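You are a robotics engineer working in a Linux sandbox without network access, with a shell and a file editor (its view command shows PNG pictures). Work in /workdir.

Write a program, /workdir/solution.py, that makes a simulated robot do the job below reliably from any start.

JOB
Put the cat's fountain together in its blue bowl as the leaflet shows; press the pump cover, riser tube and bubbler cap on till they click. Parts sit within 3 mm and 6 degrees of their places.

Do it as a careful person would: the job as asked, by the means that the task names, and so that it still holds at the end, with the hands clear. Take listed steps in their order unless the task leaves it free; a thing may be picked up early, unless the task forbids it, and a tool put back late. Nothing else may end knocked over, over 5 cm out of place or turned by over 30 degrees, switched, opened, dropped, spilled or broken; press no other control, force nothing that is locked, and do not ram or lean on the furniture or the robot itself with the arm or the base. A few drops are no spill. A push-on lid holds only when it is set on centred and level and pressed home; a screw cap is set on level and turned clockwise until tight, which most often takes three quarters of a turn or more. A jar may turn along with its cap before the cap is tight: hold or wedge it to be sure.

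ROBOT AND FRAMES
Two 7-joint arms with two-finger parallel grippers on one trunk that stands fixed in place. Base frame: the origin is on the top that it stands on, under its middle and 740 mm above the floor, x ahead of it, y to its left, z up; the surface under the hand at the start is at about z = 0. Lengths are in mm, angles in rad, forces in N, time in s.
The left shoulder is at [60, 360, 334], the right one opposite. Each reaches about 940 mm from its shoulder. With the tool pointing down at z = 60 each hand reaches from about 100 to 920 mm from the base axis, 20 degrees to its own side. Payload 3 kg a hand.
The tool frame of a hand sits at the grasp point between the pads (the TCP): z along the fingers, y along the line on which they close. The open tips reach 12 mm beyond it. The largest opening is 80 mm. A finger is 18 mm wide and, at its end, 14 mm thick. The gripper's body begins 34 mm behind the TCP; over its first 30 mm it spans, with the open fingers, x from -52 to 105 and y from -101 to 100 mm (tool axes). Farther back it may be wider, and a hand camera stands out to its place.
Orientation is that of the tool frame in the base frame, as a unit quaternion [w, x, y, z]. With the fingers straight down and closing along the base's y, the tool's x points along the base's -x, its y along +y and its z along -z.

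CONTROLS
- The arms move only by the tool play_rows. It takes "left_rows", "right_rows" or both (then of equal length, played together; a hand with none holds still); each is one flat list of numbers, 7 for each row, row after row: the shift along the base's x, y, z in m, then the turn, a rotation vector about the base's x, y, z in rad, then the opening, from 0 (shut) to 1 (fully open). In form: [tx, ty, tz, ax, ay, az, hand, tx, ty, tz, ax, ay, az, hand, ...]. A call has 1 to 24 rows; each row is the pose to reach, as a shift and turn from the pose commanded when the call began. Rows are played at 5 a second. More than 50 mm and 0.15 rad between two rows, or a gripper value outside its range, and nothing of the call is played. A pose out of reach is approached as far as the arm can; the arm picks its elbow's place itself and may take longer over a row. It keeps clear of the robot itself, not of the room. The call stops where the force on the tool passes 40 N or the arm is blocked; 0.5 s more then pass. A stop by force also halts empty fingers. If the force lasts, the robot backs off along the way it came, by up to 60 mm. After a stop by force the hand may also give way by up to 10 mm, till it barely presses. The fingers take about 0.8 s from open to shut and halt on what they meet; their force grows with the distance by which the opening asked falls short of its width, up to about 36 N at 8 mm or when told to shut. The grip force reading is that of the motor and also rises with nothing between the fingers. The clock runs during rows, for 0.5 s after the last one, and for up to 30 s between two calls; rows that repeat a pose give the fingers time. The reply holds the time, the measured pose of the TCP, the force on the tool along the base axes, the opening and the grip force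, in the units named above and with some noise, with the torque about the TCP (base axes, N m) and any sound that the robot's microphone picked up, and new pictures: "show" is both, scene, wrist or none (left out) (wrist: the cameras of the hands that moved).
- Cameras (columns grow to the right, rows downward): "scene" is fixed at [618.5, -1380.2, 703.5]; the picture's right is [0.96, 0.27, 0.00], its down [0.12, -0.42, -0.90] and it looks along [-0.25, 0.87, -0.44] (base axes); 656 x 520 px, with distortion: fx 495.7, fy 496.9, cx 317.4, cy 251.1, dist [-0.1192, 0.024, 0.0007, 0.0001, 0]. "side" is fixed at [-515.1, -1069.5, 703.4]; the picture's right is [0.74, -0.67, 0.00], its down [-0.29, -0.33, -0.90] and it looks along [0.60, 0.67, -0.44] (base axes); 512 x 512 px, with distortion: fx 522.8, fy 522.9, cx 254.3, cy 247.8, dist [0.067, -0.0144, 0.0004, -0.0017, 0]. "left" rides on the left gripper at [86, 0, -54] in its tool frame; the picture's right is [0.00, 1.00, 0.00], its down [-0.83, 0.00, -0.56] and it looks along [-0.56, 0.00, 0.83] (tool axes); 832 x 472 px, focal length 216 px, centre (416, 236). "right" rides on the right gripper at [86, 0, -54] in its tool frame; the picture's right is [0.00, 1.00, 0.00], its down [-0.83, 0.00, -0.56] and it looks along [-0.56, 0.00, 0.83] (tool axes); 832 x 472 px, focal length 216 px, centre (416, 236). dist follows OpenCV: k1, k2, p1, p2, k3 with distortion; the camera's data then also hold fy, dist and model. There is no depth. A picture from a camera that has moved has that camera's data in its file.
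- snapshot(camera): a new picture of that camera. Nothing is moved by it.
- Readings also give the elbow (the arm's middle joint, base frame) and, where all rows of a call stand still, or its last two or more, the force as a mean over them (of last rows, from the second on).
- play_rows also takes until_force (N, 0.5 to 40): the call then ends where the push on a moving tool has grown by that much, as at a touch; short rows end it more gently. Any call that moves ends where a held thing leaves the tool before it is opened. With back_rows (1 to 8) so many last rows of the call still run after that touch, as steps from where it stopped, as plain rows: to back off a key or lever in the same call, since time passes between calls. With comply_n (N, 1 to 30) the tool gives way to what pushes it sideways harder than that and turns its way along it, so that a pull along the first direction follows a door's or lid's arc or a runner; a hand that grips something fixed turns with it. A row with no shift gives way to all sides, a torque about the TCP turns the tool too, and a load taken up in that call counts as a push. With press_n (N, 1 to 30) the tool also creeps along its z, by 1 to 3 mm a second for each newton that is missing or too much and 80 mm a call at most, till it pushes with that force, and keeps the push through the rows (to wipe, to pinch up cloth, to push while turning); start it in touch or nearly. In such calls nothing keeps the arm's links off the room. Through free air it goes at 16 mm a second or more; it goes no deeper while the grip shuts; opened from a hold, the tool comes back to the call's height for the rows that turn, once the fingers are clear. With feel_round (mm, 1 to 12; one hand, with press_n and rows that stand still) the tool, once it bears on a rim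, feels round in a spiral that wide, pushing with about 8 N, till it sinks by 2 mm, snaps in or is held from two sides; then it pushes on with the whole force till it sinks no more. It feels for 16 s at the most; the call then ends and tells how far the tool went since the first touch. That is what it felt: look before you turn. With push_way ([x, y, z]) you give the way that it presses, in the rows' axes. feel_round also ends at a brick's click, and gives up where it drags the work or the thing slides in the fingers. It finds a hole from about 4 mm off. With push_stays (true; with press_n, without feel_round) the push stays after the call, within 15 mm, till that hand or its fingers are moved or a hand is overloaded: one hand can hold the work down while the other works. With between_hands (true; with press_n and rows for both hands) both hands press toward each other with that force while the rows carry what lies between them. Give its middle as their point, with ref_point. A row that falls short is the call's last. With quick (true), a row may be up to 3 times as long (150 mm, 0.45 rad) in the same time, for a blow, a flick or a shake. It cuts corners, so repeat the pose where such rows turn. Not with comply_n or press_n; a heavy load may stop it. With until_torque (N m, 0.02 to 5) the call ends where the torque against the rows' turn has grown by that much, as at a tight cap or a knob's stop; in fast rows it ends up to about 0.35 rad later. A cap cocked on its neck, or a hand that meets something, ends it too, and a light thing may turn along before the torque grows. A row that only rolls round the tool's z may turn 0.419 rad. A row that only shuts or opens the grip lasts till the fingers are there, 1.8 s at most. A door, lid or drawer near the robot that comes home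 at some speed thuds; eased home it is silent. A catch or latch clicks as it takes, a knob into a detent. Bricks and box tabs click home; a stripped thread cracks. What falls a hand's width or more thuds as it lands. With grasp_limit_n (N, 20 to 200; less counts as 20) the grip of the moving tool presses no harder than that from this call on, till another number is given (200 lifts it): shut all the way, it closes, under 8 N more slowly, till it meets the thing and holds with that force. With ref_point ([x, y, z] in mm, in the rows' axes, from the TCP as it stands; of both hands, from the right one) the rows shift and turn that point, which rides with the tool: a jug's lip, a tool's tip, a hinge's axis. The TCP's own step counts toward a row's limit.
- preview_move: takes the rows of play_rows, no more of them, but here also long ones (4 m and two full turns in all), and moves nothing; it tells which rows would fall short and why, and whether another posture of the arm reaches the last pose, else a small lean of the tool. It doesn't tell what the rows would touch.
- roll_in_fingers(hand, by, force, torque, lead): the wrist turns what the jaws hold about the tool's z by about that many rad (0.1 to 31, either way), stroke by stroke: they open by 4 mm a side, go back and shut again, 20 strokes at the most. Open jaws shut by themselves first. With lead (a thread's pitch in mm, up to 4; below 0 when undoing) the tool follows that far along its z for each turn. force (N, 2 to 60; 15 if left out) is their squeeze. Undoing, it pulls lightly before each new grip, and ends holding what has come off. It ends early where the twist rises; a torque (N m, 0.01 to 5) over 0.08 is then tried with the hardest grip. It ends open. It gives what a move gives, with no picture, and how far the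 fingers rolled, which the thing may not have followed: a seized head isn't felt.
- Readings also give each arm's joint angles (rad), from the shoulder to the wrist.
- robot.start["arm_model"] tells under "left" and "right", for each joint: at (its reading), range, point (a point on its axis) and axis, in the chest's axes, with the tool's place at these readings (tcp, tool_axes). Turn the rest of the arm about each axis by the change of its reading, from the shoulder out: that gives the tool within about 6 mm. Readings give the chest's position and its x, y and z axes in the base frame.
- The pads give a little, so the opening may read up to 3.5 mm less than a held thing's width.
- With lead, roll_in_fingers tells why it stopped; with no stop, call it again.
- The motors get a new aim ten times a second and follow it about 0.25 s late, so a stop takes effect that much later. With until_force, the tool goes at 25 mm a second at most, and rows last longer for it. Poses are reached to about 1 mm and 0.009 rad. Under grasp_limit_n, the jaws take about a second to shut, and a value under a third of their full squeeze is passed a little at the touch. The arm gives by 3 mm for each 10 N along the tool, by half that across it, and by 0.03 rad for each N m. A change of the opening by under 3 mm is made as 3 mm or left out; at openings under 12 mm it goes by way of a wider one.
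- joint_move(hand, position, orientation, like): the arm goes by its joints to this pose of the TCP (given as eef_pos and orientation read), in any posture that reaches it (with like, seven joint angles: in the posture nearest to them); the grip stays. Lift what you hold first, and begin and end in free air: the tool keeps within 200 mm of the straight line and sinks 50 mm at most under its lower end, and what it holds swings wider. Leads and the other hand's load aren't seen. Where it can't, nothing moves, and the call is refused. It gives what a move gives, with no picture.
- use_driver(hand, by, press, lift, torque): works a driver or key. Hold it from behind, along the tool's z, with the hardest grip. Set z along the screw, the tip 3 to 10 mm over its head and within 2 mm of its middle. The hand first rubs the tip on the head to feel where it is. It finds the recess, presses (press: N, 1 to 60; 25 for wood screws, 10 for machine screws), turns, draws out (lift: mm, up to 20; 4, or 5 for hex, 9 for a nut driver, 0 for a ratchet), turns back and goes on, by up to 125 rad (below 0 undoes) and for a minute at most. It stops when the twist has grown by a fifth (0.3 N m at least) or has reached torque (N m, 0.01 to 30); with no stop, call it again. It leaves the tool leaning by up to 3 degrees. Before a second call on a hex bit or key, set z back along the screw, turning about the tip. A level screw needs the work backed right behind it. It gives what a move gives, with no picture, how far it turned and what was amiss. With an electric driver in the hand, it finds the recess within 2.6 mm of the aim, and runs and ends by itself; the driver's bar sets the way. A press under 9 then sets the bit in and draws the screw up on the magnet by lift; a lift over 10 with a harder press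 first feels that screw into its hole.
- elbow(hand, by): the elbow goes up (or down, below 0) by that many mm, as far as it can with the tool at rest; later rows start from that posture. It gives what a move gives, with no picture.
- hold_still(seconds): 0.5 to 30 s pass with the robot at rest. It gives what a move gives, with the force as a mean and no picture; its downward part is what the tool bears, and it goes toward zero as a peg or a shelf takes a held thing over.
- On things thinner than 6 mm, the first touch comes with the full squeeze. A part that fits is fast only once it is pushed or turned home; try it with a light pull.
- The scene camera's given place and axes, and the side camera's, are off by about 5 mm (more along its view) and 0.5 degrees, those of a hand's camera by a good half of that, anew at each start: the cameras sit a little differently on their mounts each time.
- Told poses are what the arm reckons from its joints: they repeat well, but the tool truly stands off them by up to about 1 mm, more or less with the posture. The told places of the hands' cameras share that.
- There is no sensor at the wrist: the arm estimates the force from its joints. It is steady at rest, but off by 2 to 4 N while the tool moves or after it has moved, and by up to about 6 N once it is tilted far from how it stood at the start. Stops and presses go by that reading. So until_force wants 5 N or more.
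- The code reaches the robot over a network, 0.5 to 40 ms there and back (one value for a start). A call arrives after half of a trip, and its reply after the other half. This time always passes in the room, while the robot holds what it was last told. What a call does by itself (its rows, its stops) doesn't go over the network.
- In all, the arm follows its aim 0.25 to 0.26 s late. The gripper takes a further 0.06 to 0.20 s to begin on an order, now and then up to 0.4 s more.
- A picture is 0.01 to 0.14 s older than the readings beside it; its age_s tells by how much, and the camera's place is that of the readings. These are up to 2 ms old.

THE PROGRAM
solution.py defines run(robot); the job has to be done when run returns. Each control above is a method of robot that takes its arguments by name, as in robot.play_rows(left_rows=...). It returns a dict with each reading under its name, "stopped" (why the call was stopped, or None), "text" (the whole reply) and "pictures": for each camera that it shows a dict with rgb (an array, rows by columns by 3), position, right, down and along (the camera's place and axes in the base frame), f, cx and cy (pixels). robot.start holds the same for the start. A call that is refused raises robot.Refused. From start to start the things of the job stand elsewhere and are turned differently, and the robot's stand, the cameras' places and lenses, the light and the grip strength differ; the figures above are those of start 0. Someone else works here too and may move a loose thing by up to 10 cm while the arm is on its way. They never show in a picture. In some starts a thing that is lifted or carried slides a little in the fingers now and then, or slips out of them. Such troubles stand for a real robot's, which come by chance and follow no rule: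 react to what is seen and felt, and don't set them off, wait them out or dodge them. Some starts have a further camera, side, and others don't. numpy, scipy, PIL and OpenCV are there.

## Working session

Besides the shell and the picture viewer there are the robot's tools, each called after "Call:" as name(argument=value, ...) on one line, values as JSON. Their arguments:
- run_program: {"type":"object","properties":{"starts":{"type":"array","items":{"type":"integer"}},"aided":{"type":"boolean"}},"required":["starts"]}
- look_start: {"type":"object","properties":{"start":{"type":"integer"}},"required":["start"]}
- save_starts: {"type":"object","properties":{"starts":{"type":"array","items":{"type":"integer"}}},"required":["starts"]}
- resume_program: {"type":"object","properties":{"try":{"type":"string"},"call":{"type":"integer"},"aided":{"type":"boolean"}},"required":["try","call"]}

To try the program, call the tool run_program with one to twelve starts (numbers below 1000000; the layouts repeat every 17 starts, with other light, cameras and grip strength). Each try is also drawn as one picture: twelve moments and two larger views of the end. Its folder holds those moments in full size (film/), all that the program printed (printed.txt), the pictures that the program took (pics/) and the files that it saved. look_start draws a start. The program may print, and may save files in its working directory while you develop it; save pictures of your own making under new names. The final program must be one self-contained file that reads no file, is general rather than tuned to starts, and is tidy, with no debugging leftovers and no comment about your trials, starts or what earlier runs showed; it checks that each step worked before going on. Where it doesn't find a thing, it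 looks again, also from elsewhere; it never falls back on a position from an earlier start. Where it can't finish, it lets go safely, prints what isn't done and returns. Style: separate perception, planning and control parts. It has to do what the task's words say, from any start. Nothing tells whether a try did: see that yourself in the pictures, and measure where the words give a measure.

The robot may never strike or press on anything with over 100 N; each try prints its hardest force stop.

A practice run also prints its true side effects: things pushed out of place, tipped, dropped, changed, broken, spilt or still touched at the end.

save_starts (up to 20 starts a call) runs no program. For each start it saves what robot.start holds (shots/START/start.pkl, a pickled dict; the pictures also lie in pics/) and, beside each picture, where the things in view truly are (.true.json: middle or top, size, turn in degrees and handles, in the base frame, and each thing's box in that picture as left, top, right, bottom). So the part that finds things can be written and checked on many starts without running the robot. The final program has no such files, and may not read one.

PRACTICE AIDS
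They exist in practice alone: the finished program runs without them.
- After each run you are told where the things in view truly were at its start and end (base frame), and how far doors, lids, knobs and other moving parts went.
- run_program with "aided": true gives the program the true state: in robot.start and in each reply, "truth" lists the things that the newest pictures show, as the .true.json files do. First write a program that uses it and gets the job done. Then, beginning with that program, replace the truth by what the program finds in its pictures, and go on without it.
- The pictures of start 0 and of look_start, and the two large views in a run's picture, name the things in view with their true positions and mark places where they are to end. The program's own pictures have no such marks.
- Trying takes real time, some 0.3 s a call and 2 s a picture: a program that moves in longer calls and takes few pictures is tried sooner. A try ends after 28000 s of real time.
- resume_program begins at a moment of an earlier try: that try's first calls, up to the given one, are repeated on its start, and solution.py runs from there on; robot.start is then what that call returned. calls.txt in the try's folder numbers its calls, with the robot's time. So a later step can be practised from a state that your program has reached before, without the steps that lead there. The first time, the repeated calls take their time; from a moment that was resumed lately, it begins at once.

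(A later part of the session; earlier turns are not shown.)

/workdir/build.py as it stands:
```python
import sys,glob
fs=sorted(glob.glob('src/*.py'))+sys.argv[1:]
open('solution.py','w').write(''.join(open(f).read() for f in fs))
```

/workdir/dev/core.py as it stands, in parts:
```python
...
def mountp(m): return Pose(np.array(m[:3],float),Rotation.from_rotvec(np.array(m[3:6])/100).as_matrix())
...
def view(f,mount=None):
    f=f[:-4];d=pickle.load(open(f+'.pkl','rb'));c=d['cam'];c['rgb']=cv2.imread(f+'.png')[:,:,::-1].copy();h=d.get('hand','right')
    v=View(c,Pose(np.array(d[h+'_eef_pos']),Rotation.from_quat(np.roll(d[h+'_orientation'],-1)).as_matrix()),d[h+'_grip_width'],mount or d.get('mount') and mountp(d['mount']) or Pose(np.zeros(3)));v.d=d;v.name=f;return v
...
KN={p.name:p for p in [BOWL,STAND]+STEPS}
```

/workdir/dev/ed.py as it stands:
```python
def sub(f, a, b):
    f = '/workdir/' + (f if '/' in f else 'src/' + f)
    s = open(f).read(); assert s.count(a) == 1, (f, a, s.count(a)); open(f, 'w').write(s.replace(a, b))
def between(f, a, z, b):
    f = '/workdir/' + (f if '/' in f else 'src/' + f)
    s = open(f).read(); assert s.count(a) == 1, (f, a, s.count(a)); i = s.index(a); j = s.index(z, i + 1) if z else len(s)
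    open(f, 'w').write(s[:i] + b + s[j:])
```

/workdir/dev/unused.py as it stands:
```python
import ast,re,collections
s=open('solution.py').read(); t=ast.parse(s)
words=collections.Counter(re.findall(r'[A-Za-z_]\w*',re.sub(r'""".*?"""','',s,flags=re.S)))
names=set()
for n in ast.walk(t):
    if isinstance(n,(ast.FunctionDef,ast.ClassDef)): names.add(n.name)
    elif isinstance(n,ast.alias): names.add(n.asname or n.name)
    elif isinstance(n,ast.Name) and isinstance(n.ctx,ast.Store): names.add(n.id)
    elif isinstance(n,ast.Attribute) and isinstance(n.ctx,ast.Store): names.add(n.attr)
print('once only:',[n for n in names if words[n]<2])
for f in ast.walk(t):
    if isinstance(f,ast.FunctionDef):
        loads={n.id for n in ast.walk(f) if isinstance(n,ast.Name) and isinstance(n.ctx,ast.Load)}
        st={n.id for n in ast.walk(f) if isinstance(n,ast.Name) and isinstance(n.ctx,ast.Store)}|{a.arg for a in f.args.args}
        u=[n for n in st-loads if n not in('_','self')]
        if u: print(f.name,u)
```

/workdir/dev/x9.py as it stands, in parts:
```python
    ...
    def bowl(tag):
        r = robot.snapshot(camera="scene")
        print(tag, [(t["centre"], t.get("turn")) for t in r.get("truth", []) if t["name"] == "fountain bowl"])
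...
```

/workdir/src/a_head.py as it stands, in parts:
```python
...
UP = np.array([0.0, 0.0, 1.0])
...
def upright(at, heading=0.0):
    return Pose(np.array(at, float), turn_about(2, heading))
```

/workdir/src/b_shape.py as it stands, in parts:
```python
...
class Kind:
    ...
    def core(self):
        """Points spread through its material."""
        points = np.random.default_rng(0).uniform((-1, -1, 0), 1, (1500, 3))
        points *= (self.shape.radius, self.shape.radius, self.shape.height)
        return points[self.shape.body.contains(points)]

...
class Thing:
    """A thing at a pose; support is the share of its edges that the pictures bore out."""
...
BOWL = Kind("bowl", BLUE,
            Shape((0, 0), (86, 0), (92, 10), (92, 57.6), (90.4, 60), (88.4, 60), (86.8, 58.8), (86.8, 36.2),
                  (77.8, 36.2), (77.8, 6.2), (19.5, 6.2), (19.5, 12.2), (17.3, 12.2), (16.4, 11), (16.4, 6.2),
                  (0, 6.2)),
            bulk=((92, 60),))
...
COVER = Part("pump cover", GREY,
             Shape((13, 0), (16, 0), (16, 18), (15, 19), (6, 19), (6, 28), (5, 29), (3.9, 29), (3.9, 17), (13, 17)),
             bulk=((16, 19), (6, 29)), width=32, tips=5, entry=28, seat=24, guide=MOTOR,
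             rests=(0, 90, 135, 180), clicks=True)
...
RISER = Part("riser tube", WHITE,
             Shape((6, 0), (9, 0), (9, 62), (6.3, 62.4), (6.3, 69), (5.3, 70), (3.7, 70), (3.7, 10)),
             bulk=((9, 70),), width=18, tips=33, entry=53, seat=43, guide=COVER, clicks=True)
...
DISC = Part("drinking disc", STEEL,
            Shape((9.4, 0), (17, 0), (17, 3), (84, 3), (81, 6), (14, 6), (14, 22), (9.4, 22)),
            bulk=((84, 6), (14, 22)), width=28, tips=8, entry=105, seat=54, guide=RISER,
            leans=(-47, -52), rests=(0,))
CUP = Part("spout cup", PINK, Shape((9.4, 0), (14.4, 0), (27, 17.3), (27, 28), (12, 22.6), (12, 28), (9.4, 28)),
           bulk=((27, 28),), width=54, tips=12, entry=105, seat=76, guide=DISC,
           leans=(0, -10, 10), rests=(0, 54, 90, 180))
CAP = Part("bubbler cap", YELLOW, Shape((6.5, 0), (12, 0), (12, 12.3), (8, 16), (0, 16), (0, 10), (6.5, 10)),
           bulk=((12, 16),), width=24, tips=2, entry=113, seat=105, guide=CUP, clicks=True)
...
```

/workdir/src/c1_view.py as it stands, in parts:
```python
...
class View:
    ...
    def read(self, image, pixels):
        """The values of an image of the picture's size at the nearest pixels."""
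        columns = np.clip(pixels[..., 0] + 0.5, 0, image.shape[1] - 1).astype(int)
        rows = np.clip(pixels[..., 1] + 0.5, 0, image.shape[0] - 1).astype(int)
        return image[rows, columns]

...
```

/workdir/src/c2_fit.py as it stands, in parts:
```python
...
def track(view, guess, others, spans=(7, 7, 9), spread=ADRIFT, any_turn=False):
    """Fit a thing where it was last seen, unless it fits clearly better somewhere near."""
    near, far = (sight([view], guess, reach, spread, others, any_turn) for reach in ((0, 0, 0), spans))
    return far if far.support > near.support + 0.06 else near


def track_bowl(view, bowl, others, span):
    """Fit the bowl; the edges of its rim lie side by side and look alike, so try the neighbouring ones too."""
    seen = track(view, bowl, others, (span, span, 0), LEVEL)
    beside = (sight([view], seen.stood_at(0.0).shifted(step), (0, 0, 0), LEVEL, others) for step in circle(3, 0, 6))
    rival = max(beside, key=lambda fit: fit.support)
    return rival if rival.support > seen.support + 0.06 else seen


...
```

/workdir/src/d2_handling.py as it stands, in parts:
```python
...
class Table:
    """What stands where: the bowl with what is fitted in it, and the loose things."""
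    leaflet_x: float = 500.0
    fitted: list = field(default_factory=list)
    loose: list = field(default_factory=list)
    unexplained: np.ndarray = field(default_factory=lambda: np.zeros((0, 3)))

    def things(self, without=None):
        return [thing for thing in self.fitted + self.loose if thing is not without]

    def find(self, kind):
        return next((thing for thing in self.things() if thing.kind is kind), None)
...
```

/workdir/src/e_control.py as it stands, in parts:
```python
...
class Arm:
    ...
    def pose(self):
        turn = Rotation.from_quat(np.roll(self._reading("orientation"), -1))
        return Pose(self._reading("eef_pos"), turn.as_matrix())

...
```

View /workdir/runs/056_start452/film.png

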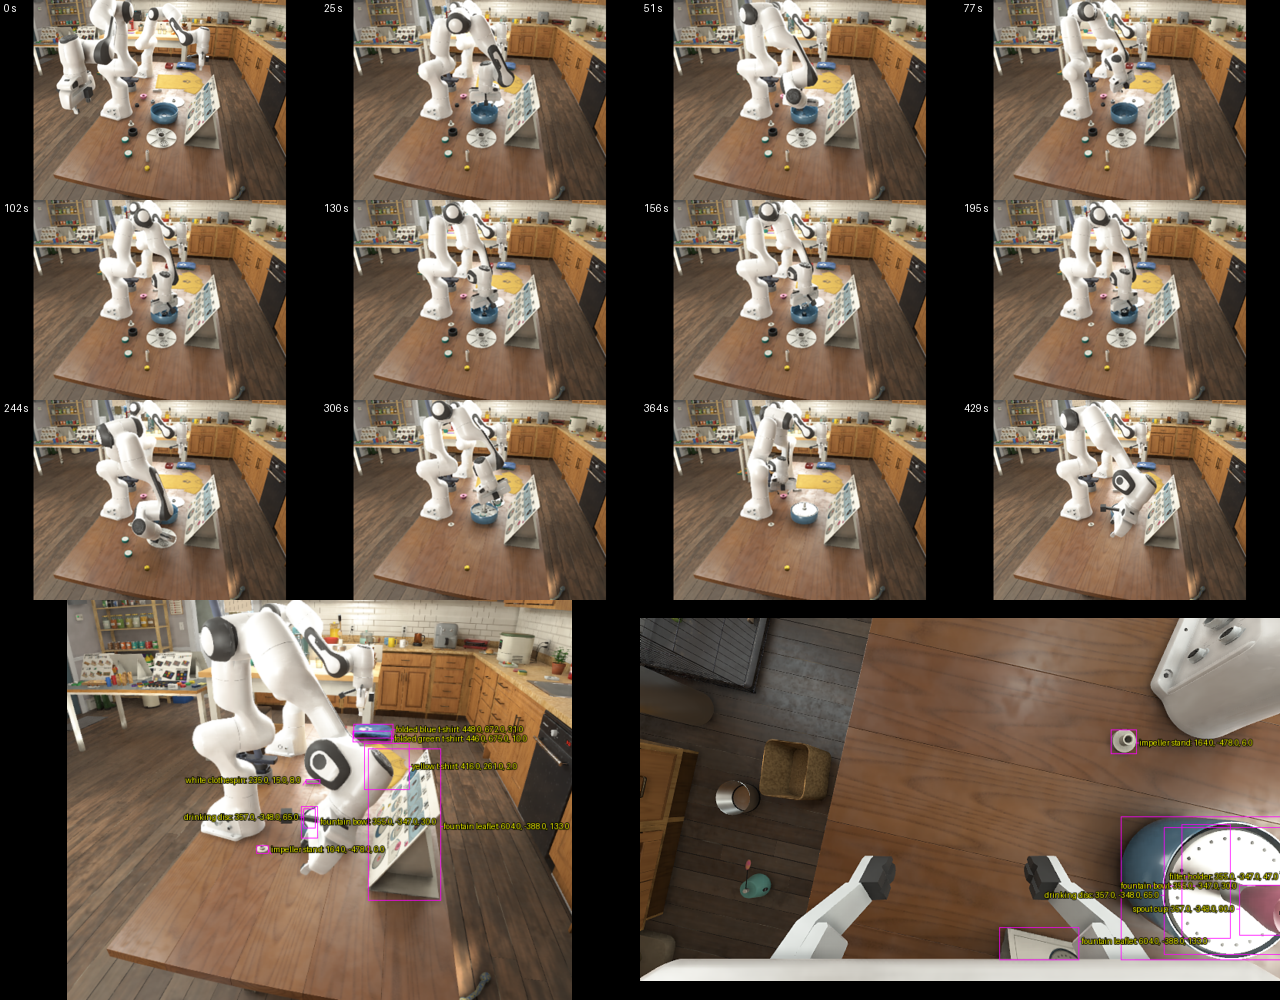

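```bash
cd /workdir && cat > dev/c23.py <<'EOF'
exec(open('/workdir/dev/core.py').read())
def things_of(v): return [Thing(KN[n],mountp(m)) for n,m in v.d['things']]
for R in sys.argv[1:]:
    out=[]
    for tag,kind in (('cover',COVER),('tube',RISER),('disc',DISC),('cup',CUP),('cap',CAP)):
        fs=sorted(glob.glob(R+'/s*check_seated_%s.png'%tag))
        if not fs: continue
        v=view(fs[-1]); T=things_of(v); bowl=next(t for t in T if t.kind is BOWL)
        p=track(v,Thing(kind,upright(bowl.pose.at+kind.seat*UP)),T)
        b=track_bowl(v,bowl,[t for t in T if t is not bowl]+[p],6)
        d=p.pose.at-b.pose.at-kind.seat*UP
        out.append('%s %s t%.1f'%(tag,np.round(d,1),np.degrees(p.tilt)))
    print(R[5:],' '.join(out),flush=True)
EOF
python3 dev/c23.py runs/056_start4* runs/050_start44[0-9]
```

```text
056_start451 cover [ 0.5 -0.3  0.2] t0.1 tube [ 0.4 -0.1 -0.1] t0.1 disc [ 0.4 -0.   0.6] t0.3 cup [-0.2  0.1 -0.2] t0.4 cap [ 0.3 -0.3 -0.1] t0.5
056_start452 cover [ 0.5 -0.3  0.2] t0.1 tube [ 0.6 -0.6  0.5] t0.4 disc [ 0.6 -0.4  0.6] t0.2 cup [ 1.  -0.2  0.1] t0.3 cap [ 1.2 -0.7  0.3] t0.2
056_start453 cover [0.  0.5 0.3] t0.2 tube [0.4 0.4 0.2] t0.3 disc [-0.3  0.2  0.7] t0.1 cup [ 0.2 -0.1 -0.1] t0.5 cap [ 0.4 -0.3 -0. ] t0.5
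056_start454 cover [0.5 0.5 0.5] t0.1 tube [0.6 0.7 0.6] t0.4 disc [ 1.  -0.3  0.6] t0.5 cup [ 0.8  0.6 -0.2] t0.3 cap [0.4 0.3 0. ] t0.7
056_start455 cover [0.1 0.5 0.3] t0.2 tube [0.2 0.5 0.1] t0.5 disc [0.3 0.6 0.6] t0.3 cup [-0.5  0.9 -0. ] t0.6 cap [0.5 0.4 0. ] t0.7
056_start456 cover [ 0.  -0.4  0.6] t0.2 tube [ 0.9 -0.   0.7] t0.5 disc [ 0.1 -0.1  0.3] t0.5 cup [-0.4 -0.3 -0.2] t0.4 cap [ 0.7 -0.4  0.2] t0.8
056_start457 cover [ 0.1 -0.5  0.5] t0.3 tube [-0.  -0.5  0.3] t0.5 disc [0.7 0.2 0.5] t0.1 cup [ 0.4 -0.3 -0.1] t0.4 cap [ 0.3 -0.5  0. ] t0.4
056_start458 cover [-0.5  0.3  0.3] t0.2 tube [ 0.2 -0.2  0.3] t0.3 disc [-0.4 -0.   0.5] t0.0 cup [-0.2  0.5 -0.2] t0.3 cap [ 0.3 -0.2 -0.1] t0.6
056_start459 cover [0.2 0.1 0. ] t0.1 tube [0.2 0.4 0.2] t0.5 disc [ 0.3 -0.2  0.5] t0.3 cup [-0.  -0.1 -0.1] t0.4 cap [0.7 0.1 0.1] t0.2
056_start460 cover [0.6 0.4 0.2] t0.1 tube [0.7 0.3 0.4] t0.3 disc [0.2 0.4 0.9] t0.1 cup [-0.2  0.7 -0.2] t0.0 cap [0.4 0.5 0.3] t1.3
056_start461 cover [-0.1  0.4  0. ] t0.1 tube [ 0.1  0.4 -0.4] t0.1 disc [0.  1.1 0.5] t0.2 cup [-0.1  1.3 -0.1] t0.3 cap [0.4 0.4 0.1] t0.4
056_start462 cover [-0.3 -0.2  0.1] t0.4 tube [ 0.7 -0.7  0.7] t0.5 disc [ 0.2 -0.9  0.6] t0.3 cup [-0.7 -0.5 -0.3] t0.5 cap [ 0.1 -0.5 -0.2] t0.9
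050_start440 cover [ 0.4 -0.3  0.3] t0.1 tube [ 0.4 -0.3  0.2] t0.1 disc [ 0.2 -0.5  0.3] t0.2 cup [-0.3 -0.5 -0.1] t0.1 cap [ 0.3 -0.2 -0.1] t0.7
050_start441 cover [0.6 0.3 0.3] t0.4 tube [0.5 0.4 0.3] t0.2 disc [0.7 0.2 0.7] t0.3 cup [ 0.9  0.4 -0. ] t0.2 cap [ 0.5 -0.1  0. ] t0.6
050_start442 cover [-0.2  0.5  0.1] t0.1 tube [ 0.1  0.6 -0. ] t0.2 disc [-0.3 -0.   0.4] t0.2 cup [-0.6  0.4 -0.2] t0.3 cap [ 0.1  0.6 -0.1] t0.5
050_start443 cover [ 0.2 -0.3  0.2] t0.2 tube [0.5 0.  0.2] t0.2 disc [0.7 0.2 0.7] t0.5 cup [ 0.1  0.1 -0.2] t0.3 cap [-0.6 -0.   0.1] t0.3
050_start444 cover [ 0.6 -0.1  0.2] t0.1 tube [0.7 0.3 0.4] t0.2 disc [ 0.3 -0.1  0.4] t0.1 cup [ 0.1 -0.3 -0.3] t0.5 cap [ 0.4 -0.3 -0. ] t0.5
050_start445 cover [0.4 0.1 0.2] t0.2 tube [ 0.7 -0.1  0. ] t0.1 disc [ 0.7 -0.4  0.4] t0.1 cup [ 0.1 -0.4 -0.1] t0.0 cap [ 0.4  0.1 -0.2] t0.6
050_start446 cover [ 0.  -0.2  0.4] t0.2 tube [ 1.  -0.2  0.6] t0.3 disc [ 0.4 -0.   0.8] t0.3 cup [ 0.4 -0.5 -0.1] t0.3 cap [ 0.4 -0.2 -0. ] t0.6
050_start447 cover [0.2 0.6 0.3] t0.1 tube [0.8 0.7 0.8] t0.5 disc [ 1.  -0.4  0.7] t0.6 cup [-0.4  0.2 -0.1] t0.5 cap [0.7 0.1 0.1] t0.9
050_start448 cover [-0.3  0.5  0.3] t0.6 tube [1.  0.  0.6] t0.5 disc [0.6 0.5 0.7] t0.2 cup [ 1.   0.6 -0.1] t0.6 cap [ 0.7  0.1 -0. ] t0.6
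050_start449 cover [-0.   0.2  0.3] t0.1 tube [0.4 0.5 0.5] t0.4 disc [-0.6 -1.1  0.4] t0.3 cup [-0.9 -1.3 -0.1] t0.2 cap [0.1 0.4 0.3] t0.7
```

```bash
cd /workdir && cat > /tmp/e.py <<'EOF'
exec(open('dev/ed.py').read())
sub('src/d2_handling.py','''    leaflet_x: float = 500.0
''','''    leaflet_x: float = 500.0  # the arms keep short of this x, which the first look round measures
''')
EOF
python3 /tmp/e.py; python3 build.py; rm -rf old/src_057; cp -r src old/src_057; cp solution.py old/solution_057.py
python3 dev/unused.py; wc -l solution.py; awk 'length>120' solution.py | wc -l
grep -nE 'open\(|pickle|truth|imwrite|time\.|import os|import sys|TODO|debug' solution.py; grep -niE 'trial|earlier run|practice|layout' solution.py; grep -n 'print(' solution.py; python3 -c "import solution; print(solution.run)"; tail -32 solution.py
```

```text
once only: []
edges ['eye']
edges ['eye']
2166 solution.py
0
1754:        print("Not done: " + ", ".join(undone) if undone else "The fountain is assembled.")
1764:                print(f"{(self.to_do or [BOWL])[0].name}: {trouble}")
1813:            print("Could not withdraw:", trouble)
<function run at 0x7f6d12820d60>
        if part is self.clicked:
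            self.straighten()
        else:
            self.carry(station)
            self.at_bowl = self.arm.joints
            self.insert(station)
        self.check_seated(self.let_go(part.width + 8, [self.arm.pose.shifted(station.way[-1])]))

    # ---- after a mishap ----

    def free_hand(self):
        """Rise, and put back what the hand still holds."""
        if self.holds():
            self.rise(max(110, (self.arm.pose.at + self.handling.above(self.held.kind, self.foot()))[2]))
            self.set_down(self.origin)
        self.rise(110)
        self.held = None
        self.arm.set_opening(FULL_OPENING)

    def recover(self):
        self.free_hand()
        self.look_round(self.LOOKOUTS)
        bowl, *contents = self.table.fitted
        seen = self.survey.check(bowl, contents)
        if seen.support < SEEN:
            seen = max(seen, self.survey.check(bowl, contents, 110.0), key=lambda fit: fit.support)
            self.table.move_bowl(seen.pose.at)
        self.take_stock(next((part for part in self.to_do[:1] if not part.wide), None))


def run(robot):
    Job(robot).run()
```

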